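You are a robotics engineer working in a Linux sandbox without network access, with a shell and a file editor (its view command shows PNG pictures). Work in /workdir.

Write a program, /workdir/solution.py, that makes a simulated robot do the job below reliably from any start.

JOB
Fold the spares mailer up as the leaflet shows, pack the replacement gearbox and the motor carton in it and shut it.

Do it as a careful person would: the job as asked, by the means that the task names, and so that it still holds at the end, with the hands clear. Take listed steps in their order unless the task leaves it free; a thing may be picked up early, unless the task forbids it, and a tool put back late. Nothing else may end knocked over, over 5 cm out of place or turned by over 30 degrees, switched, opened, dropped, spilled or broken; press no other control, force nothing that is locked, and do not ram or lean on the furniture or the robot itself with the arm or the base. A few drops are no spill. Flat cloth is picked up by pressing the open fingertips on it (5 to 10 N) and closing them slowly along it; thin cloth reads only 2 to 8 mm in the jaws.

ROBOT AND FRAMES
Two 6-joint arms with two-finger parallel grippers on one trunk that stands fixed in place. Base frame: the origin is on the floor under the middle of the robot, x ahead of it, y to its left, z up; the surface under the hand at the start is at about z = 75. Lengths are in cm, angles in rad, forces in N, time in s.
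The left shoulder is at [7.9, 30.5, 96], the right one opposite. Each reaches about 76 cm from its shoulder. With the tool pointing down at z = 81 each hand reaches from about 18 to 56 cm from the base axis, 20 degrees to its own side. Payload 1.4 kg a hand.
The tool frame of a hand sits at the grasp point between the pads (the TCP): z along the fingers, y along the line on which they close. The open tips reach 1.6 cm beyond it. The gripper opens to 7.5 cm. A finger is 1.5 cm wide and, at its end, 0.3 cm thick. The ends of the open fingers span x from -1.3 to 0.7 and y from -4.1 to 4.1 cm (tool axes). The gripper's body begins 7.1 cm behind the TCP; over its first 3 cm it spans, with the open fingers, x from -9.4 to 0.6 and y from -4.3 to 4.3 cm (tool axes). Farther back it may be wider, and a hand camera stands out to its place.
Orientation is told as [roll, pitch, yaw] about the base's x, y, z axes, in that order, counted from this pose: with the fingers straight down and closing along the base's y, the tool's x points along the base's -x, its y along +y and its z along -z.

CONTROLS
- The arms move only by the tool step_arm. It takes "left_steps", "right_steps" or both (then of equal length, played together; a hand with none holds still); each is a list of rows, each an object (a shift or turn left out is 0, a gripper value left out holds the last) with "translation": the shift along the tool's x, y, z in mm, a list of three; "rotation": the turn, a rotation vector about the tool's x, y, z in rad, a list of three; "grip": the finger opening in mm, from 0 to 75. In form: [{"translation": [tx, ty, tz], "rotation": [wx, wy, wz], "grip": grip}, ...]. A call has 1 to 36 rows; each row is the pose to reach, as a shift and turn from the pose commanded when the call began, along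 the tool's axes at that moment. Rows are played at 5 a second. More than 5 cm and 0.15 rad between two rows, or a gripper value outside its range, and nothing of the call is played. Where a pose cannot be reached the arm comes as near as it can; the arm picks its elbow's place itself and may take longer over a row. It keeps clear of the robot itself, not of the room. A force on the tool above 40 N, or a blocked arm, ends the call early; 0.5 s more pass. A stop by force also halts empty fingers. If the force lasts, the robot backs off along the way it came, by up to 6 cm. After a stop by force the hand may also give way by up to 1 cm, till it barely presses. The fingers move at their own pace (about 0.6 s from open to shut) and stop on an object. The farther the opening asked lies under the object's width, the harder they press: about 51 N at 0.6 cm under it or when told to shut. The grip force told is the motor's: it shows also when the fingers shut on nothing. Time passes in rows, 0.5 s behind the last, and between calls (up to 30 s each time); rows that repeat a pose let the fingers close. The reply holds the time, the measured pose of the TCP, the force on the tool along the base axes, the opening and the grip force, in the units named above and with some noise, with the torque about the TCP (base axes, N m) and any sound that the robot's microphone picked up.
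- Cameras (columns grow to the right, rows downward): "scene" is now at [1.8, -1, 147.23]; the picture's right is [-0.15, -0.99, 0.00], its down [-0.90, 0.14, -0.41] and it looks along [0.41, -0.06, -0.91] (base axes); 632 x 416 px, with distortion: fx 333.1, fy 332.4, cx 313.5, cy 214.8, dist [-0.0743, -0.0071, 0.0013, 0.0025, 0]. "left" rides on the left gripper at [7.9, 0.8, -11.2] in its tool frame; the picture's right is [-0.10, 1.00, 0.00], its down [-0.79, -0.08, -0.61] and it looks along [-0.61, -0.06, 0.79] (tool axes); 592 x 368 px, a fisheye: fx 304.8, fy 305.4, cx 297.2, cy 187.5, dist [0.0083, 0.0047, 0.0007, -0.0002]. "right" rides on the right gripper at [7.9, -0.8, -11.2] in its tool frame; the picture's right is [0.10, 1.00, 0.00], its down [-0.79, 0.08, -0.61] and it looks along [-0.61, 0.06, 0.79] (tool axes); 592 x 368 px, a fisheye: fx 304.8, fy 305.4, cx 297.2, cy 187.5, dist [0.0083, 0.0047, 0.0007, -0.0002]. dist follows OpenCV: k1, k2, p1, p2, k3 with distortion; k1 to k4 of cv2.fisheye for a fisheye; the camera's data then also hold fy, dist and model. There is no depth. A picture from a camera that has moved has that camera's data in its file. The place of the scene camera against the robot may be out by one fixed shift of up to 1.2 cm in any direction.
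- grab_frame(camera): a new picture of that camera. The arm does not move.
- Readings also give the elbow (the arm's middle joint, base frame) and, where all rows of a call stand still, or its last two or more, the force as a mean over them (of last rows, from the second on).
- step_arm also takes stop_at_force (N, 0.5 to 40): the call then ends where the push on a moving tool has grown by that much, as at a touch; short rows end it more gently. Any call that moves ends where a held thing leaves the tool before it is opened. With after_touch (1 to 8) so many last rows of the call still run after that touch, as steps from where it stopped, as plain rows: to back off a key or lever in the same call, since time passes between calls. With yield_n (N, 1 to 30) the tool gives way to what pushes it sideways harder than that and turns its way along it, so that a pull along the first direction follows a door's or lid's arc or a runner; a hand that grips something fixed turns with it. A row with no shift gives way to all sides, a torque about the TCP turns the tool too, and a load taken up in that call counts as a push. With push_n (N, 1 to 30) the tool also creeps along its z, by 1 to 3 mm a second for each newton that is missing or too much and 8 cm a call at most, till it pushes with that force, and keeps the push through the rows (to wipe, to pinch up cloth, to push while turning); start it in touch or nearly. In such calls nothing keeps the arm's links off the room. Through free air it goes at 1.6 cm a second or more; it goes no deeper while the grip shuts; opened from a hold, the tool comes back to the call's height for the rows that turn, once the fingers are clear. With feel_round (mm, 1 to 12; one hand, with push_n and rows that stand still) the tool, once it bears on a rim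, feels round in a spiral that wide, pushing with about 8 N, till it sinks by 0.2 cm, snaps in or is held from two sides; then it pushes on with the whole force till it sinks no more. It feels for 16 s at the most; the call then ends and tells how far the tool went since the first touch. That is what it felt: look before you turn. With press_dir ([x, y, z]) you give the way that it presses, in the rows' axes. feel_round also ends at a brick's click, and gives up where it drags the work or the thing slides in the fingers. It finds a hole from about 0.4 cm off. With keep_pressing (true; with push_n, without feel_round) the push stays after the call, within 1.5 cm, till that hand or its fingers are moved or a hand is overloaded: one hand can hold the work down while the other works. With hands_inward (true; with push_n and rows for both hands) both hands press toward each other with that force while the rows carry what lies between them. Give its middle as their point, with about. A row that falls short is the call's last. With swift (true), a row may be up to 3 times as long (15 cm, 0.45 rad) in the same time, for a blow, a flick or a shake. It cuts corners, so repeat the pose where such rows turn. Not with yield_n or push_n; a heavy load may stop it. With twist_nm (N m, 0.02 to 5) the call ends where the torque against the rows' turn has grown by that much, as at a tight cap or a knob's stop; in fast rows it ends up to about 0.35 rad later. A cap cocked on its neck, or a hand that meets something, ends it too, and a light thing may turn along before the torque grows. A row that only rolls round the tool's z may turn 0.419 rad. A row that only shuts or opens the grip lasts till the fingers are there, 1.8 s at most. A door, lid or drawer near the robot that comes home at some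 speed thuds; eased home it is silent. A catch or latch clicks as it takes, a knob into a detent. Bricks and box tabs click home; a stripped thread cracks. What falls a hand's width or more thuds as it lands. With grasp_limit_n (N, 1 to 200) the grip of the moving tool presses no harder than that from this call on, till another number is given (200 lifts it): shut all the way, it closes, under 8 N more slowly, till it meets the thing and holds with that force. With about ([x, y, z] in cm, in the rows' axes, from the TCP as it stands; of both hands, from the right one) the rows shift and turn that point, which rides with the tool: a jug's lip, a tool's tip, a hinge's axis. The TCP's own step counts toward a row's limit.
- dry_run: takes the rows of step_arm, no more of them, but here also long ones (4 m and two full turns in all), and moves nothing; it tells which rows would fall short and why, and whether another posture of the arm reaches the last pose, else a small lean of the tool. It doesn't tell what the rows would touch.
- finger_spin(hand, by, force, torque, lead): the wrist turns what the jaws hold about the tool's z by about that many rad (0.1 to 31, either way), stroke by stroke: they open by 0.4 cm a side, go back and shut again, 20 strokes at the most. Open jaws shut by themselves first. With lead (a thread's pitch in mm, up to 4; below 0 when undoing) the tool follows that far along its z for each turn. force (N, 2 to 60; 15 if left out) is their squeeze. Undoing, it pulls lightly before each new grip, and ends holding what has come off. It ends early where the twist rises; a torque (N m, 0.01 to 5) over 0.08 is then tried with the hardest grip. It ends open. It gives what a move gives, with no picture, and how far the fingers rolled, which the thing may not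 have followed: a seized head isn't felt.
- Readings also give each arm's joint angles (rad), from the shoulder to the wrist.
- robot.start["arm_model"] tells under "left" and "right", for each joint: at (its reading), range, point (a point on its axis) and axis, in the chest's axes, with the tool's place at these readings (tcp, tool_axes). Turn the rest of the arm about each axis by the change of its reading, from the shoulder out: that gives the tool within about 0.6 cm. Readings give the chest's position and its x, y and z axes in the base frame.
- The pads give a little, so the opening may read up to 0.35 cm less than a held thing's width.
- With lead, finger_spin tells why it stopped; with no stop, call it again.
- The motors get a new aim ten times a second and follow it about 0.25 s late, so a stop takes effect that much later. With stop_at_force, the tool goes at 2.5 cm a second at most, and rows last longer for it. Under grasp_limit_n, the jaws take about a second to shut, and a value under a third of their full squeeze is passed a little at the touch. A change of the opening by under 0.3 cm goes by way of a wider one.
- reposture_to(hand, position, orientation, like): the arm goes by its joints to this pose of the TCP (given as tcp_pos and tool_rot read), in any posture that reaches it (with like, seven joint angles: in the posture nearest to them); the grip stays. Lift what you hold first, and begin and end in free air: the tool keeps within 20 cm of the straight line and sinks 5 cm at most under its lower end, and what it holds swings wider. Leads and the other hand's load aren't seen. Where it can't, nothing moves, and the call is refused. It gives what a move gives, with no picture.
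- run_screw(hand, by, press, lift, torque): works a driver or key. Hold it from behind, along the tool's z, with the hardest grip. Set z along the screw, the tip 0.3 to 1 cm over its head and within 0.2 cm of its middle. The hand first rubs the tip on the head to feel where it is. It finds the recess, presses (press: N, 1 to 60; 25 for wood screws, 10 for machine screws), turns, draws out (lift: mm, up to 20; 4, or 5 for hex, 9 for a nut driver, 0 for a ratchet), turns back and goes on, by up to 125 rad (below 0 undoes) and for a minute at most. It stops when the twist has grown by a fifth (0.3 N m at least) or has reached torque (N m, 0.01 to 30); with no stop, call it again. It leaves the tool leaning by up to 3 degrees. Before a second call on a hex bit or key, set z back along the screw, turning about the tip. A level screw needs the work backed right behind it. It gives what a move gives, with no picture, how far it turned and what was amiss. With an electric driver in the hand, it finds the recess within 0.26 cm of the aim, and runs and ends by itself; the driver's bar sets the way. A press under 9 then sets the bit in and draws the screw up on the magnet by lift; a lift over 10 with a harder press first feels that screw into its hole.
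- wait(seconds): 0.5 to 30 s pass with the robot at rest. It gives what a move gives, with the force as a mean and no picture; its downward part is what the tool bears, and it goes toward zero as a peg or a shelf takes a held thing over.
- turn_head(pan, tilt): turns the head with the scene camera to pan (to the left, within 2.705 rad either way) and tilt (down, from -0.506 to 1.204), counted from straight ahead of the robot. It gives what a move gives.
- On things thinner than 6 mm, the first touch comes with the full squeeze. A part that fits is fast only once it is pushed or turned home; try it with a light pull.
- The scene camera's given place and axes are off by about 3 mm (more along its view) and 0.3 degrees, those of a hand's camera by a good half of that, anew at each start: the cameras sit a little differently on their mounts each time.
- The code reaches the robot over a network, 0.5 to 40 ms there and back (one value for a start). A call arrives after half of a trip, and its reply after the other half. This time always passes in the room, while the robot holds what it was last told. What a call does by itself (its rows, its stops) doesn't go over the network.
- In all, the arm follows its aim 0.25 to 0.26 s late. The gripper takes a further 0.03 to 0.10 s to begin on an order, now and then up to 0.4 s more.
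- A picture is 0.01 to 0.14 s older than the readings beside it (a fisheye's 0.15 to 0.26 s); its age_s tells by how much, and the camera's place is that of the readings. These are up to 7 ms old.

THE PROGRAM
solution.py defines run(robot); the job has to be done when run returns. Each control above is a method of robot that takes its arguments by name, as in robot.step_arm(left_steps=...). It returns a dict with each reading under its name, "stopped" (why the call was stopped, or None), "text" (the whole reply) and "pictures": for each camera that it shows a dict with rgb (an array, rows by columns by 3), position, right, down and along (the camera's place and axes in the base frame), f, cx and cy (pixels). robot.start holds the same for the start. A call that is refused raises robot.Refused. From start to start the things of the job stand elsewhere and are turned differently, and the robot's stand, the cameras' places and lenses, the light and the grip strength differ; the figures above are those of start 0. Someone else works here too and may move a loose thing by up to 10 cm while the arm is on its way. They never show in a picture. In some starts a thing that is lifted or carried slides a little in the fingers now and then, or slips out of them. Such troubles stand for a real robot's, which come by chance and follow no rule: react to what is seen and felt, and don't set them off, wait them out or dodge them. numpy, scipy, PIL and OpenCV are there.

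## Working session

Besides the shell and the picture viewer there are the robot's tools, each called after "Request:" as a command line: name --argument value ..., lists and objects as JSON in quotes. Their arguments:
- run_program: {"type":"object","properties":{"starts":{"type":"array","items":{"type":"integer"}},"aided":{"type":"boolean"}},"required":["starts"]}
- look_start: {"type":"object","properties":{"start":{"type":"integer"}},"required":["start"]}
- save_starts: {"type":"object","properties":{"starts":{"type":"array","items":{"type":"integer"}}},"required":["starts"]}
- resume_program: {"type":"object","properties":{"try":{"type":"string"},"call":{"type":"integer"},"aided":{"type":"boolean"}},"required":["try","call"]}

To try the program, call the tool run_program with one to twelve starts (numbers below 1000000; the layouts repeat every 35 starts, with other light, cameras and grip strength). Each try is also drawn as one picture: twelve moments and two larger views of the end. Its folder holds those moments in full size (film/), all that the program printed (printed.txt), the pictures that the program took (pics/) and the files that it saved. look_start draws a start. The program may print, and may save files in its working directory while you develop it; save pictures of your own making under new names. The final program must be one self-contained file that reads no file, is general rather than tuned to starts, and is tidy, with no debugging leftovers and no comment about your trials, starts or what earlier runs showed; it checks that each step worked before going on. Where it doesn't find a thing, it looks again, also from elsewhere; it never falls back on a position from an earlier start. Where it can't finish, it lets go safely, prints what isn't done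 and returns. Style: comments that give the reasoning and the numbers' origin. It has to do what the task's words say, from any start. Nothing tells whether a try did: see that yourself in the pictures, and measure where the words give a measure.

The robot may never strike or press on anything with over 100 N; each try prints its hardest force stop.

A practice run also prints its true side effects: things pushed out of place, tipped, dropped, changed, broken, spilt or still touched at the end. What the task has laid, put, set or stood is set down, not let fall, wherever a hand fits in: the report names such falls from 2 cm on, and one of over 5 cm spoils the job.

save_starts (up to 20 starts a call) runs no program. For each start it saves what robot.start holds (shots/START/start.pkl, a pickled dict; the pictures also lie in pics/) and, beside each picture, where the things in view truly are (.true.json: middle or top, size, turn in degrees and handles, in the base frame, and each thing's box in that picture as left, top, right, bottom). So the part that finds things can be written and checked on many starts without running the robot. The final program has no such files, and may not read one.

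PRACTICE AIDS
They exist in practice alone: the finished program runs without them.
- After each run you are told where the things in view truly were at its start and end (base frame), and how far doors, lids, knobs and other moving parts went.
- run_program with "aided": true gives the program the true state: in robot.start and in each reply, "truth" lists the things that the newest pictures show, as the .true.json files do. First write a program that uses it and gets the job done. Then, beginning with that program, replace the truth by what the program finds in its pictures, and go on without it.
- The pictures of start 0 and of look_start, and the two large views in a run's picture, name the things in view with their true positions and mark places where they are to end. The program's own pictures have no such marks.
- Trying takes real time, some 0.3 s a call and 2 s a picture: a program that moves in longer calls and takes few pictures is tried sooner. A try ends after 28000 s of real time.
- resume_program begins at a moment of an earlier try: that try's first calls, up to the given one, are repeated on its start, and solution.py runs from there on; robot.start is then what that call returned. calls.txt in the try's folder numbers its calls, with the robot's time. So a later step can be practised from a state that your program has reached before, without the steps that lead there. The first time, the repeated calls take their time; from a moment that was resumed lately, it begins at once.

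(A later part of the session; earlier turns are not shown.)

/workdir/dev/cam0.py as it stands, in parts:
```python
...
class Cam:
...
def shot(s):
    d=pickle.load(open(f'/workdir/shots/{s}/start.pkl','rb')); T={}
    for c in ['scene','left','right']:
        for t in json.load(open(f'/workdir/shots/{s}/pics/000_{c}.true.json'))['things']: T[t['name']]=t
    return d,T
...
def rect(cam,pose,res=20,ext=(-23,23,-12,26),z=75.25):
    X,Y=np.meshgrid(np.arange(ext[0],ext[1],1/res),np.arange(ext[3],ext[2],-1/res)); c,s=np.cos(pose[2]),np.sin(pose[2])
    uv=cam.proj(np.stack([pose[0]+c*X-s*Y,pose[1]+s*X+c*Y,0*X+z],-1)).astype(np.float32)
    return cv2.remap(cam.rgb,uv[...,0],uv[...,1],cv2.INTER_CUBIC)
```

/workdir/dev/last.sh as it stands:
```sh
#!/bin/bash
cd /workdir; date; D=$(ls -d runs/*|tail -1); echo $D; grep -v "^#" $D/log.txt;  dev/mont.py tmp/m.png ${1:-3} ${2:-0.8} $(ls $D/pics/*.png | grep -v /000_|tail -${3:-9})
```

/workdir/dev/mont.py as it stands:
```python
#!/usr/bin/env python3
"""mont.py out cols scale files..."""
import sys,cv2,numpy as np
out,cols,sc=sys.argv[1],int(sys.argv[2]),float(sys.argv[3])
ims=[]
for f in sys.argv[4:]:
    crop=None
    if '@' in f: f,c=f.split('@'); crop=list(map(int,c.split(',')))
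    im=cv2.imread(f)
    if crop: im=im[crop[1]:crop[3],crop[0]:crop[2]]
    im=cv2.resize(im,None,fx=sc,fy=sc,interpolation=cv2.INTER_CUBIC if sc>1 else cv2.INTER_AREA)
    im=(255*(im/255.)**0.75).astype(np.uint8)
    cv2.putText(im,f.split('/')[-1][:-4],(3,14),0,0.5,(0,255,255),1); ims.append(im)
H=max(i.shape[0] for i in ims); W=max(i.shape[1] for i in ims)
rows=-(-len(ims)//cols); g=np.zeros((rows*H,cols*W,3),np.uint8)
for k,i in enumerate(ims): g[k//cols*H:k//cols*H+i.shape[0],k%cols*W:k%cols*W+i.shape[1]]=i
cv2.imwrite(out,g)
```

```bash
cd /workdir && dev/last.sh 3 0.9 8 | dev/f.sh
```

```text
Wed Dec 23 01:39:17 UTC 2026
runs/049_start24
454.4 astride: L 5.1 0. 3.1 F -2 0 -1 R 7.9 -0.1 15.1 F -2 -1 0 w4.83 | M 41.4 0.7 -176 F=84 B=78 LID=-8 T=58 lfe=89 rfe=89 rbe=90 lo=90 ro=90 lt=78 rt=79 li=101 ri=100 lw=94 rw=88
458.6 down: L 11.9 0.2 2.7 F 0 0 0 R -3. 0.1 9.5 F -2 0 -4 w4.77 | M 41.1 1.5 -178 LID=70 T=69
462.0 off: L 14. 0.1 13.7 F 1 0 1 R 11.9 0. 12.1 F 0 0 0 w6.97 | LID=35 lbe=89
465.2 touch: L 4. 0.2 12. F -1 0 -2 R 3.6 -0.1 6.8 F -2 0 -1 w6.97 | M 41.1 2.5 -179 LID=46 T=78
466.4 bend: L 4.3 0.2 9.9 F -2 0 -2 R 3.2 0.1 6.9 F -1 0 0 w6.98 | LID=54 T=91
467.3 bend: L 3.2 0.3 9.3 F -2 0 -1 | LID=52 T=107
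468.3 bend: L 2.4 0.3 9.4 F -4 -1 -2 R 3.2 0.2 6.9 F -3 0 0 w6.98 | LID=50 T=117
469.2 bend: L 2.5 0.3 8.2 F -3 0 -1 R 2.7 0.1 6.8 F -2 0 -1 w6.97 | LID=58 T=122
470.4 bend: L 3.3 0.3 6.5 F -3 0 0 R 1.9 0.1 6.2 F -2 0 -2 w6.97 | M 41.1 2.9 -178 B=80 LID=72
472.9 free: L 11. 0.3 8.6 F 2 1 2 R 1.8 0.1 5.9 F 0 0 -3 w6.98 | B=83 LID=76 T=91
475.9 shut: L 7.5 0. 3.9 F 0 0 0 R 2.3 0.5 4.3 F 0 0 -10 w6.98 | M 40.8 2.5 -178 LID=100 T=78
478.9 squeeze: L 4.6 0. 4.2 F -7 0 0 R 1.2 0.6 4.4 F -5 0 -7 w6.98 | M 40.7 1.6 179 F=91 B=89 LID=94 T=86
502.6 off: L 9.8 0.1 5.6 F 3 1 2 R 2.5 0.2 10.5 F 1 0 1 w6.97 | 
513.1 end: | 
```

View /workdir/tmp/m.png

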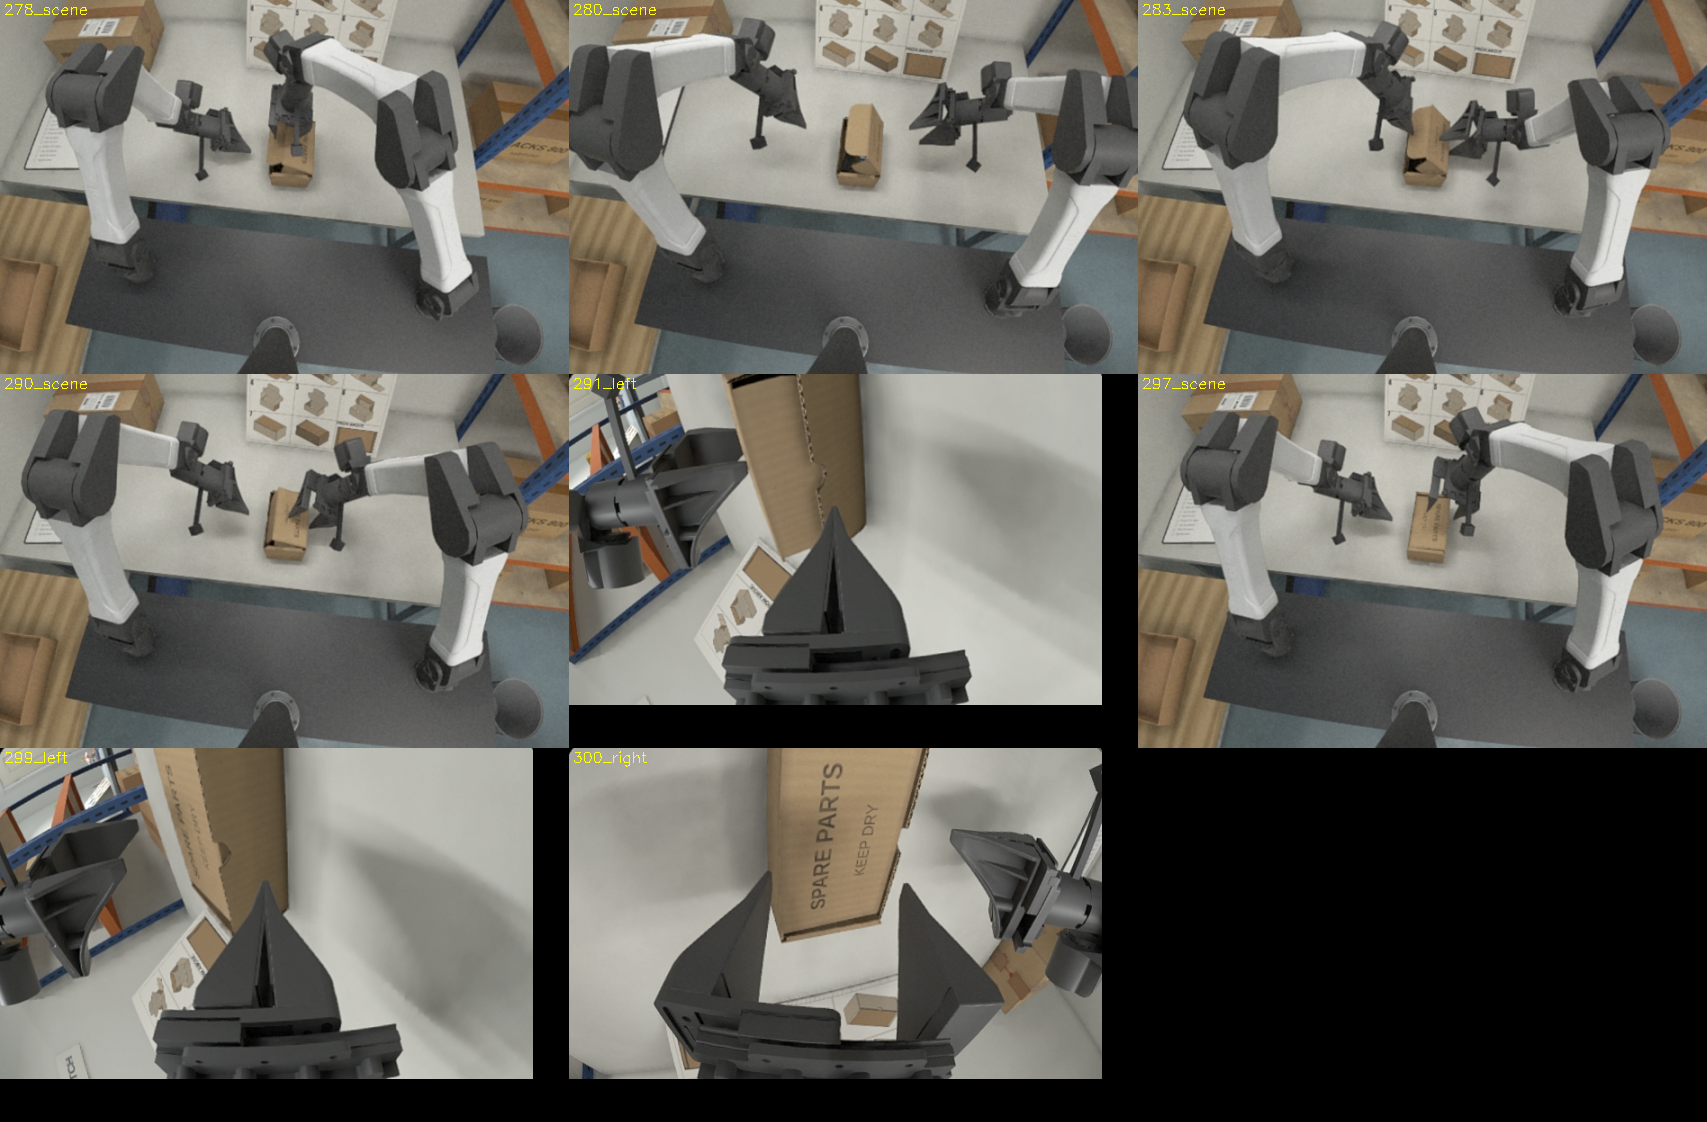

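```bash
cd /workdir
cp src/p3.py tmp/p3_v4.py; cat > tmp/a.py <<'E'
exec(open('/workdir/dev/cam0.py').read())
names=set()
for s in range(35):
    d,T=shot(s); names|=set(T)
    f=lambda v:' '.join(f'{x:.0f}' for x in v)
    print(s,'L',f(d['left_tcp_pos']),'R',f(d['right_tcp_pos']),d['head pan, tilt'],f(d['pictures']['scene']['position']),round(d['pictures']['scene']['f']),*[f"{k[:4]} {f(T[k]['centre'][:2])} {T[k].get('yaw',0):.0f}" for k in ('leaflet','clipboard','carton') if k in T])
print([n for n in names if 'spares' not in n]); print(d['pictures']['scene'].keys()); print([t for s in range(35) for k,t in shot(s)[1].items() if k in('leaflet','clipboard')][:2])
E
python3 tmp/a.py
```

```text
0 L 30 38 96 R 33 -29 99 [-0.155, 1.147] 2 -1 147 333
1 L 30 55 96 R 27 -44 96 [0.065, 0.77] 4 1 150 322 clip 56 81 -84
2 L 32 10 96 R 25 -48 98 [0.049, 1.047] 3 0 148 385
3 L 28 44 99 R 24 -49 100 [-0.323, 1.127] 2 -2 147 371
4 L 32 23 96 R 30 -40 96 [0.398, 0.969] 3 3 149 343
5 L 26 9 101 R 26 -47 96 [0.101, 0.946] 3 1 149 324
6 L 28 44 101 R 30 -14 96 [-0.131, 0.976] 3 -1 148 324
7 L 23 50 96 R 32 -8 96 [0.442, 1.134] 1 3 147 372
8 L 27 5 96 R 30 -16 103 [0.18, 0.946] 3 1 149 322
9 L 26 9 100 R 33 -22 96 [0.012, 1.068] 2 0 148 364
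10 L 25 48 98 R 27 -44 100 [-0.077, 1.007] 3 -1 148 321
11 L 27 45 96 R 25 -48 96 [0.037, 0.932] 3 0 149 332 clip 56 71 -84
12 L 32 10 96 R 31 -13 96 [0.115, 1.161] 2 1 147 350
13 L 27 4 96 R 31 -24 96 [-0.346, 1.173] 1 -2 147 369
14 L 23 50 96 R 29 -43 101 [0.358, 1.114] 2 2 147 333 clip 50 76 -84
15 L 31 12 96 R 25 -11 101 [0.035, 1.035] 3 0 148 380
16 L 25 47 96 R 32 -9 96 [-0.143, 1.134] 2 -1 147 328
17 L 27 4 96 R 31 -23 96 [-0.368, 1.148] 1 -2 147 335
18 L 30 15 99 R 31 -12 96 [0.07, 1.066] 3 0 148 343
19 L 27 -1 96 R 20 -52 101 [0.014, 0.986] 3 0 148 349
20 L 31 13 96 R 31 -13 96 [0.066, 1.058] 3 0 148 329
21 L 30 15 102 R 32 -11 96 [0.086, 1.077] 2 1 148 379
22 L 37 28 96 R 30 -41 96 [0.206, 1.028] 3 2 148 360
23 L 27 -1 96 R 26 -30 96 [-0.051, 1.018] 3 -0 148 336
24 L 27 45 96 R 25 -48 101 [0.113, 1.192] 1 1 147 326 clip 46 71 -84
25 L 25 48 96 R 27 -45 99 [0.185, 0.922] 3 2 149 363 clip 46 76 -84
26 L 27 2 96 R 31 -30 101 [-0.157, 0.953] 3 -1 149 323
27 L 27 -0 96 R 16 -55 96 [-0.232, 1.07] 2 -2 148 347
28 L 29 43 96 R 33 -21 99 [-0.012, 1.11] 2 -0 147 323
29 L 27 1 96 R 17 -53 100 [-0.433, 1.059] 2 -3 148 320
30 L 31 24 102 R 28 -42 96 [0.251, 1.117] 2 2 147 325
31 L 32 24 99 R 31 -39 96 [0.246, 1.168] 2 2 147 340
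32 L 29 17 103 R 29 -42 96 [0.243, 1.103] 2 2 148 353
33 L 34 20 96 R 32 -9 96 [0.241, 1.11] 2 2 147 379
34 L 30 41 96 R 33 -22 96 [-0.248, 1.136] 2 -2 147 379
['clipboard', 'packing box', 'packing box lid', 'motor carton', 'replacement gearbox']
dict_keys(['position', 'right', 'down', 'along', 'f', 'cx', 'cy', 'fy', 'dist', 'model', 'age_s', 'rgb'])
[{'name': 'clipboard', 'centre': [55.5, 81.0, 75.9], 'size': [22.8, 32.0, 1.8], 'yaw': -84.0, 'tilt': 0, 'foot_top_z': [75.0, 76.8], 'box': [608, 218, 649, 271]}, {'name': 'clipboard', 'centre': [55.5, 71.0, 75.9], 'size': [22.8, 32.0, 1.8], 'yaw': -84.0, 'tilt': 0, 'foot_top_z': [75.0, 76.8], 'box': [618, 254, 646, 291]}]
```

View /workdir/runs/049_start24/film.png

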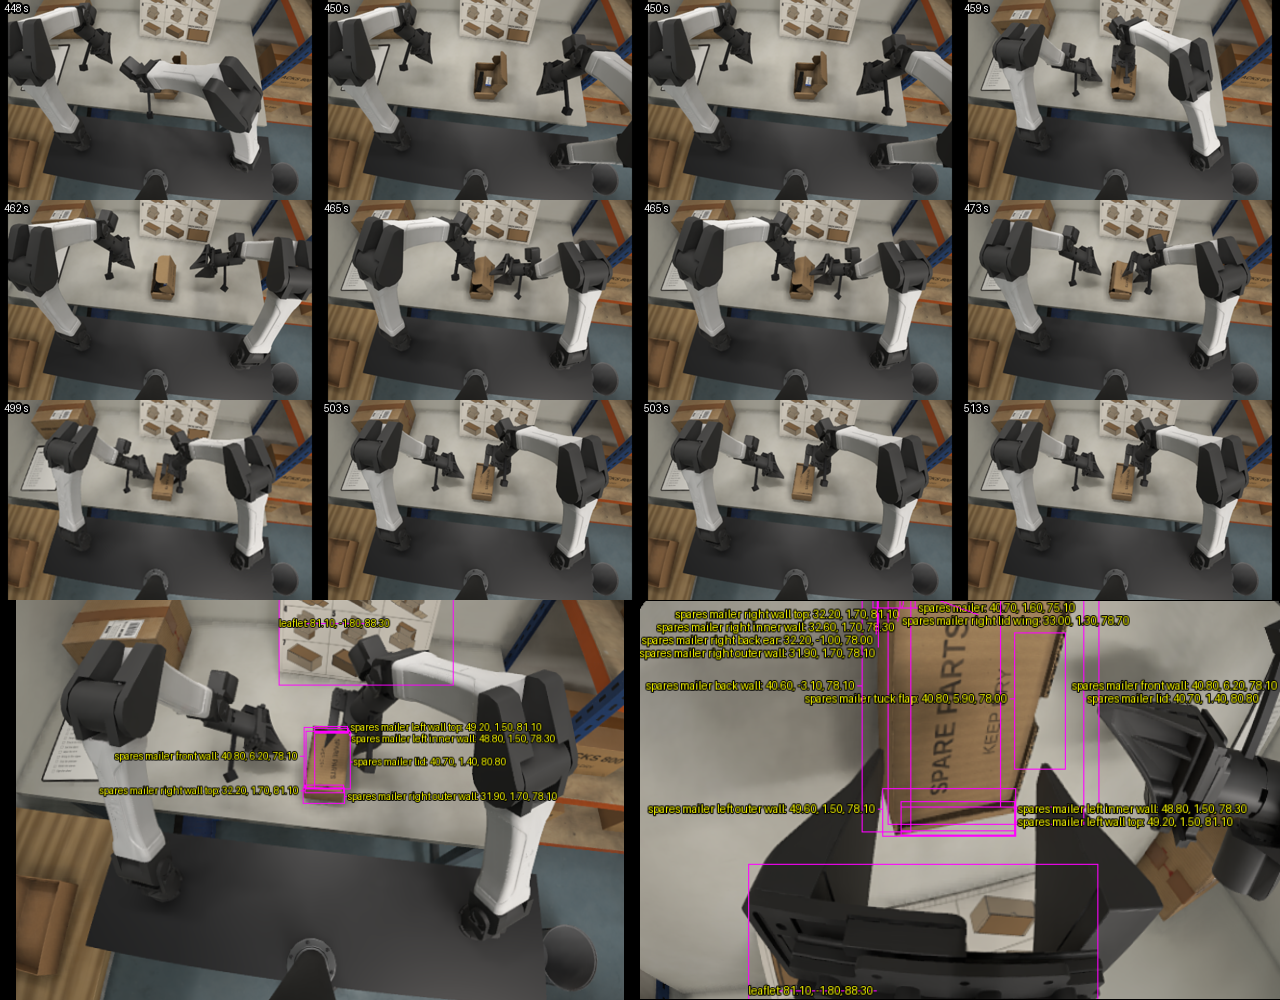

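```bash
cd /workdir && cat dev/cal24.py | cut -c1-600; cat dev/e1.py | head -40; ls runs/007* | head -30; cat tmp/f3.py | head -40
```

```text
CAL={'left': [-0.188, -0.063, 0.02, 0.911, -0.117, 1.42, -0.161, 0.511, 0.296, -0.303, -0.365, -0.363, 0.449, -0.024, -0.327, 0.249, -0.297, 0.092, 0.25, 0.487, -0.157], 'right': [-0.472, 0.205, 0.552, 2.373, -0.749, 0.1, -1.506, -0.214, 1.953, -0.7, -0.261, 0.053, 1.854, 0.343, 0.062, -0.44, -0.392, -0.127, 0.484, 0.587, -0.478]}
def run(robot):
    b=Bot(robot)
    print([m for m in dir(robot) if not m.startswith('_')])
    t=time.time()
    r=b.go(left=([30,20,95],rot_of([0,0,0])))
    print(r['text']); print(list(r.keys()), list(r['pictures'].keys()), time.time()-t)
    print(b.err('left'))
    # camera straight down over the blank
    R=rot_of([0,0.55,0])
    for p in ([30,8,92],[42,0,92]):
        b.go(left=(p,rot_of([0,0.3,0]))); print(b.err('left'))
        t=time.time(); r=robot.grab_frame(camera='left'); print(time.time()-t)
    print(r['text'], list(r.keys()))
    b.go(left=([48,5,97],rot_of([0,-0.55,0]))); print(b.err('left'))
    robot.grab_frame(camera='left')
    b.go(left=([54,2,93],rot_of([0,-0.55,0]))); print(b.err('left'))
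    robot.grab_frame(camera='left'); robot.grab_frame(camera='scene')
    b.go(left=([35,20,115],rot_of([0,-1.0,-0.3]))); print(b.err('left'))
    r=robot.turn_head(pan=0,tilt=0.8); print(r['text'])
    b.go(left=([25,-3,125],rot_of([0,-1.4,-1.2]))); print(b.err('left'))
    robot.grab_frame(camera='scene')
    print(robot.dry_run(left_steps=[dict(translation=[0,0,300])])['text'])
runs/007_start24:
calls.txt
film
film.png
pics
printed.txt
rec.pkl
solution.py

runs/007_start25:
calls.txt
film
film.png
pics
printed.txt
rec.pkl
solution.py
exec(open('dev/fit0.py').read()); np.set_printoptions(precision=2,suppress=True,linewidth=200,floatmode='fixed',sign=' ')
import sys,os
def skew(v): return np.array([[0,-v[2],v[1]],[v[2],0,-v[0]],[-v[1],v[0],0]])
def grav(p,R,P,A):
    pts=[(1.47,(P[1]+P[2])/2,2),(0.98,(P[2]+P[3])/2,3),(0.47,(P[3]+P[4])/2,4),(0.4,P[4],5),(0.7,p+R@[-4.4,0,-9],6)]
    return np.array([sum(m*np.cross(c-P[j],[0,0,-.0981])@A[j] for m,c,k in pts if j<k) for j in range(6)])
for D in sys.argv[1:]:
  if not os.path.exists('tmp/'+D[5:]+'.pkl'):
    rec=pickle.load(open(D+'/rec.pkl','rb'))
    for e in rec: c=Cam(e['pic']); e['p0']=c.p.copy(); e['x']=fitcam(c,e['fp'])[0]; del e['pic']
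    pickle.dump(rec,open('tmp/'+D[5:]+'.pkl','wb'))
  rec=pickle.load(open('tmp/'+D[5:]+'.pkl','rb'))
  for h in ('left','right'):
    B={k:[] for k in ('j','tt','tr','bt','br','g')};Y=[]
    for e in rec:
        if e['h']!=h or e['tag'][0]!='p': continue
        x=e['x']; q=q6(e['r'],h); p,R,P,A=fk(h,q,True); tip=p+R@[0,0,1.6]
        J=np.vstack([np.cross(A,tip-P).T,A.T*15]); Z=np.zeros((3,3))
        Y.append(np.r_[x[:3]+np.cross(x[3:],tip-e['p0']),x[3:]*15])
        B['j'].append(J/57.3);B['tt'].append(np.vstack([R,Z]));B['tr'].append(np.vstack([Z,R*15])/57.3);B['bt'].append(np.vstack([np.eye(3),Z]));B['br'].append(np.vstack([-skew(tip-P[0]),15*np.eye(3)])[:,:2]/57.3);B['g'].append((J*grav(p,R,P,A))[:,1:5]/57.3)
        if D.endswith('24') and h=='right': print('   ',e['tag'],'fk-read',p-e['r'][h+'_tcp_pos'],'tip',Y[-1][:3],'rot',np.degrees(x[3:]),'tool',np.degrees(R.T@x[3:]),grav(p,R,P,A)[1:5])
    Y=np.concatenate(Y)
    for ks in (['j'],['j','tr'],['j','tr','tt'],['j','bt'],['j','g'],['j','tr','g'],['j','tr','tt','g'],['j','tr','tt','bt','br','g']):
        X=np.hstack([np.vstack(B[k]) for k in ks]); w=np.linalg.solve(X.T@X+1e-3*np.eye(X.shape[1]),X.T@Y); r=(Y-X@w).reshape(-1,6)
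        print(D[-2:],h,'+'.join(ks).ljust(16),'rms',np.sqrt((r[:,:3]**2).sum(1).mean()).round(3),np.degrees(np.sqrt((r[:,3:]**2).sum(1).mean())/15).round(2),w if len(w)<17 else '')
```

```bash
cd /workdir && sed -n '/^def run/,$p' runs/007_start24/solution.py; python3 tmp/f3.py runs/007_start24 runs/007_start25 | grep -v "^    " | cut -c1-170; ls -l --time-style=full-iso runs/007*/calls.txt runs/007*/solution.py; dev/mont.py tmp/m.png 4 0.6 $(ls runs/007_start24/pics/*left.png | sed -n 2,9p)
```

```text
def run(robot):
    b=Bot(robot); t0=time.time(); rec=[]
    T=tru(robot.start); fp=flat_pose(T); c=np.array([*fp[:2],75.]); M=Rz(fp[2])
    rng=np.random.default_rng(1)
    def snap(tag):
        for h in ('left','right'):
            r=robot.grab_frame(camera=h)
            rec.append(dict(tag=tag,h=h,pic=r['pictures'][h],r={k:v for k,v in b.last.items() if k not in('pictures','truth','text')},cmd=b.cmd[h],fp=fp))
    for k in range(9):
        P={}
        for h,s in (('left',1),('right',-1)):
            while True:
                p=np.array([rng.uniform(32,46),s*rng.uniform(11,20),rng.uniform(82,88)])
                R=Rx(-s*rng.uniform(0,0.8))@Ry(-rng.uniform(-0.1,0.5))@Rz(-s*rng.uniform(0,1.8))@R0
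                if ik(h,p,R)[1]>0.15 and (p+R@[7.9,0,-11.2])[2]>84: break
            P[h]=(p,R,0)
        b.go(**P,hold=1); snap(f'p{k}')
        if k in (0,4):
            for d in ([2,0,0],[-2,0,0],[0,2,0],[0,-2,0],[0,0,2],[0,0,-2]):
                b.play({h:[(p+np.array(d)*f,R,0) for f in (.5,1,1,.66,.33,0,0)] for h,(p,R,_) in P.items()}); snap(str(d))
    pickle.dump(rec,open('rec.pkl','wb'))
24 left j                rms 0.204 0.21 [-0.50  0.93 -0.74  0.81  0.09  1.93]
24 left j+tr             rms 0.191 0.19 [-0.43  0.82 -0.59  0.82 -0.05  0.15 -0.16  0.05 -1.88]
24 left j+tr+tt          rms 0.155 0.2 [-0.50  0.23 -0.46  1.19 -0.06  0.99 -0.10  0.10 -1.00 -0.02  0.13  0.31]
24 left j+bt             rms 0.126 0.21 [-0.33 -0.35  0.11  1.24  0.07  2.10  0.51 -0.06 -0.37]
24 left j+g              rms 0.129 0.28 [-0.48  1.89 -2.27  0.73  0.26  1.96 -0.12  0.32  0.05 -1.29]
24 left j+tr+g           rms 0.122 0.26 [-0.42  1.80 -2.25  0.82  0.19  0.69 -0.11 -0.01 -1.33 -0.11  0.33 -0.12 -1.34]
24 left j+tr+tt+g        rms 0.115 0.22 [-0.47  0.90 -1.58  1.04  0.20  1.00  0.04 -0.07 -1.00 -0.04  0.05  0.27 -0.06  0.20  0.44 -0.39]
24 left j+tr+tt+bt+br+g  rms 0.09 0.18 
24 right j                rms 0.516 0.42 [-1.07  4.20 -4.50  4.82 -0.88 -0.31]
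24 right j+tr             rms 0.507 0.38 [-1.00  4.07 -4.30  4.42 -0.36  1.57 -0.71  0.04 -1.78]
24 right j+tr+tt          rms 0.412 0.5 [-1.25  2.40 -3.63  5.20 -0.05 -0.19 -1.15  0.06 -0.20 -0.23  0.15  0.83]
24 right j+bt             rms 0.22 0.4 [-0.97  0.28  1.09  3.25 -1.03 -0.26  2.04  0.69  0.08]
24 right j+g              rms 0.29 0.68 [-1.12  6.64 -3.23  4.65 -0.54 -0.42 -0.29 -0.28  0.24 -4.63]
24 right j+tr+g           rms 0.265 0.67 [-1.38  6.66 -3.82  4.05 -0.63  1.93 -0.27  0.59 -2.51 -0.32 -0.07 -0.03 -4.85]
24 right j+tr+tt+g        rms 0.241 0.56 [-1.55  4.66 -3.21  4.83 -0.55 -0.36 -0.59  0.33 -0.38 -0.10  0.22  0.73 -0.22 -0.21  1.18 -2.06]
24 right j+tr+tt+bt+br+g  rms 0.084 0.29 
25 left j                rms 0.282 0.3 [ 0.24  0.98 -0.59  0.97  1.02 -0.27]
25 left j+tr             rms 0.257 0.25 [ 0.01  1.20 -0.87  1.03  0.94  2.19 -0.08  0.09  2.73]
25 left j+tr+tt          rms 0.163 0.25 [-0.13  0.19 -0.66  1.70  0.98 -0.31  0.06  0.17  0.32 -0.04 -0.11  0.55]
25 left j+bt             rms 0.185 0.25 [-0.39 -0.47  0.87  1.16  0.88 -0.87  0.52 -0.61 -0.21]
25 left j+g              rms 0.174 0.46 [ 0.27  2.12 -2.89  1.05  1.38 -0.23 -0.14  0.50 -0.82 -2.64]
25 left j+tr+g           rms 0.124 0.43 [ 0.02  2.53 -2.74  1.12  1.28  2.52 -0.10  0.06  3.07 -0.15  0.38 -0.49 -2.54]
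25 left j+tr+tt+g        rms 0.102 0.29 [-0.10  0.92 -1.50  1.54  1.34 -0.31  0.22 -0.08  0.33 -0.08 -0.22  0.50 -0.06  0.12  0.68 -0.73]
25 left j+tr+tt+bt+br+g  rms 0.072 0.2 
25 right j                rms 0.112 0.34 [ 0.55 -0.52  0.38 -0.13  1.07 -1.22]
25 right j+tr             rms 0.109 0.33 [ 0.42 -0.56  0.48 -0.28  0.88 -0.81  0.10  0.22 -0.52]
25 right j+tr+tt          rms 0.103 0.32 [ 0.40 -0.76  0.49 -0.17  0.86 -0.66  0.07  0.29 -0.66  0.03 -0.01  0.11]
25 right j+bt             rms 0.094 0.33 [ 0.12 -0.59  1.25 -0.82  0.96 -1.62  0.09  0.34  0.31]
25 right j+g              rms 0.093 0.35 [ 0.57 -0.72 -0.07 -0.28  1.18 -1.20  0.03  0.09  0.33 -0.68]
25 right j+tr+g           rms 0.093 0.33 [ 0.48 -0.70 -0.11 -0.42  1.09 -0.63 -0.01  0.18 -0.63  0.02  0.12  0.27 -0.72]
25 right j+tr+tt+g        rms 0.079 0.3 [ 0.43 -1.38  0.32 -0.15  1.03 -0.65 -0.06  0.16 -0.65  0.05  0.01  0.26  0.06 -0.00  0.79  0.16]
25 right j+tr+tt+bt+br+g  rms 0.069 0.22 
-rw-r--r-- 1 agent agent  1260 1970-01-01 00:00:00.000000000 +0000 runs/007_start24/calls.txt
-rw-r--r-- 1 agent agent 11543 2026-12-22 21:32:00.326641667 +0000 runs/007_start24/solution.py
-rw-r--r-- 1 agent agent  1260 1970-01-01 00:00:00.000000000 +0000 runs/007_start25/calls.txt
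-rw-r--r-- 1 agent agent 11543 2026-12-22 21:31:59.156826750 +0000 runs/007_start25/solution.py
```

View /workdir/tmp/m.png

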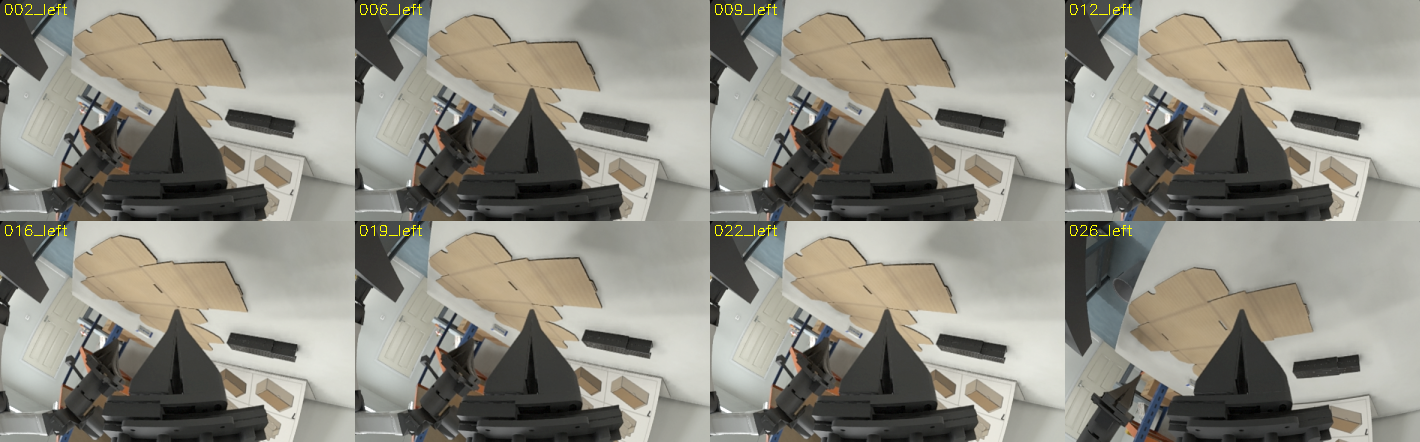

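```bash
cd /workdir && cat > tmp/a.py <<'E'
exec(open('/workdir/dev/cam0.py').read())
O=[]
for s in range(35):
    d,T=shot(s); c=Cam(d['pictures']['scene']); t=T['motor carton']
    O.append(rect(c,[*t['centre'][:2],np.radians(t['yaw'])],16,(-5.5,5.5,-4,4),77)[...,::-1])
cv2.imwrite('tmp/m.png',np.vstack([np.hstack(O[i:i+7]) for i in range(0,35,7)]))
E
python3 tmp/a.py
```

```text
(no output)
```

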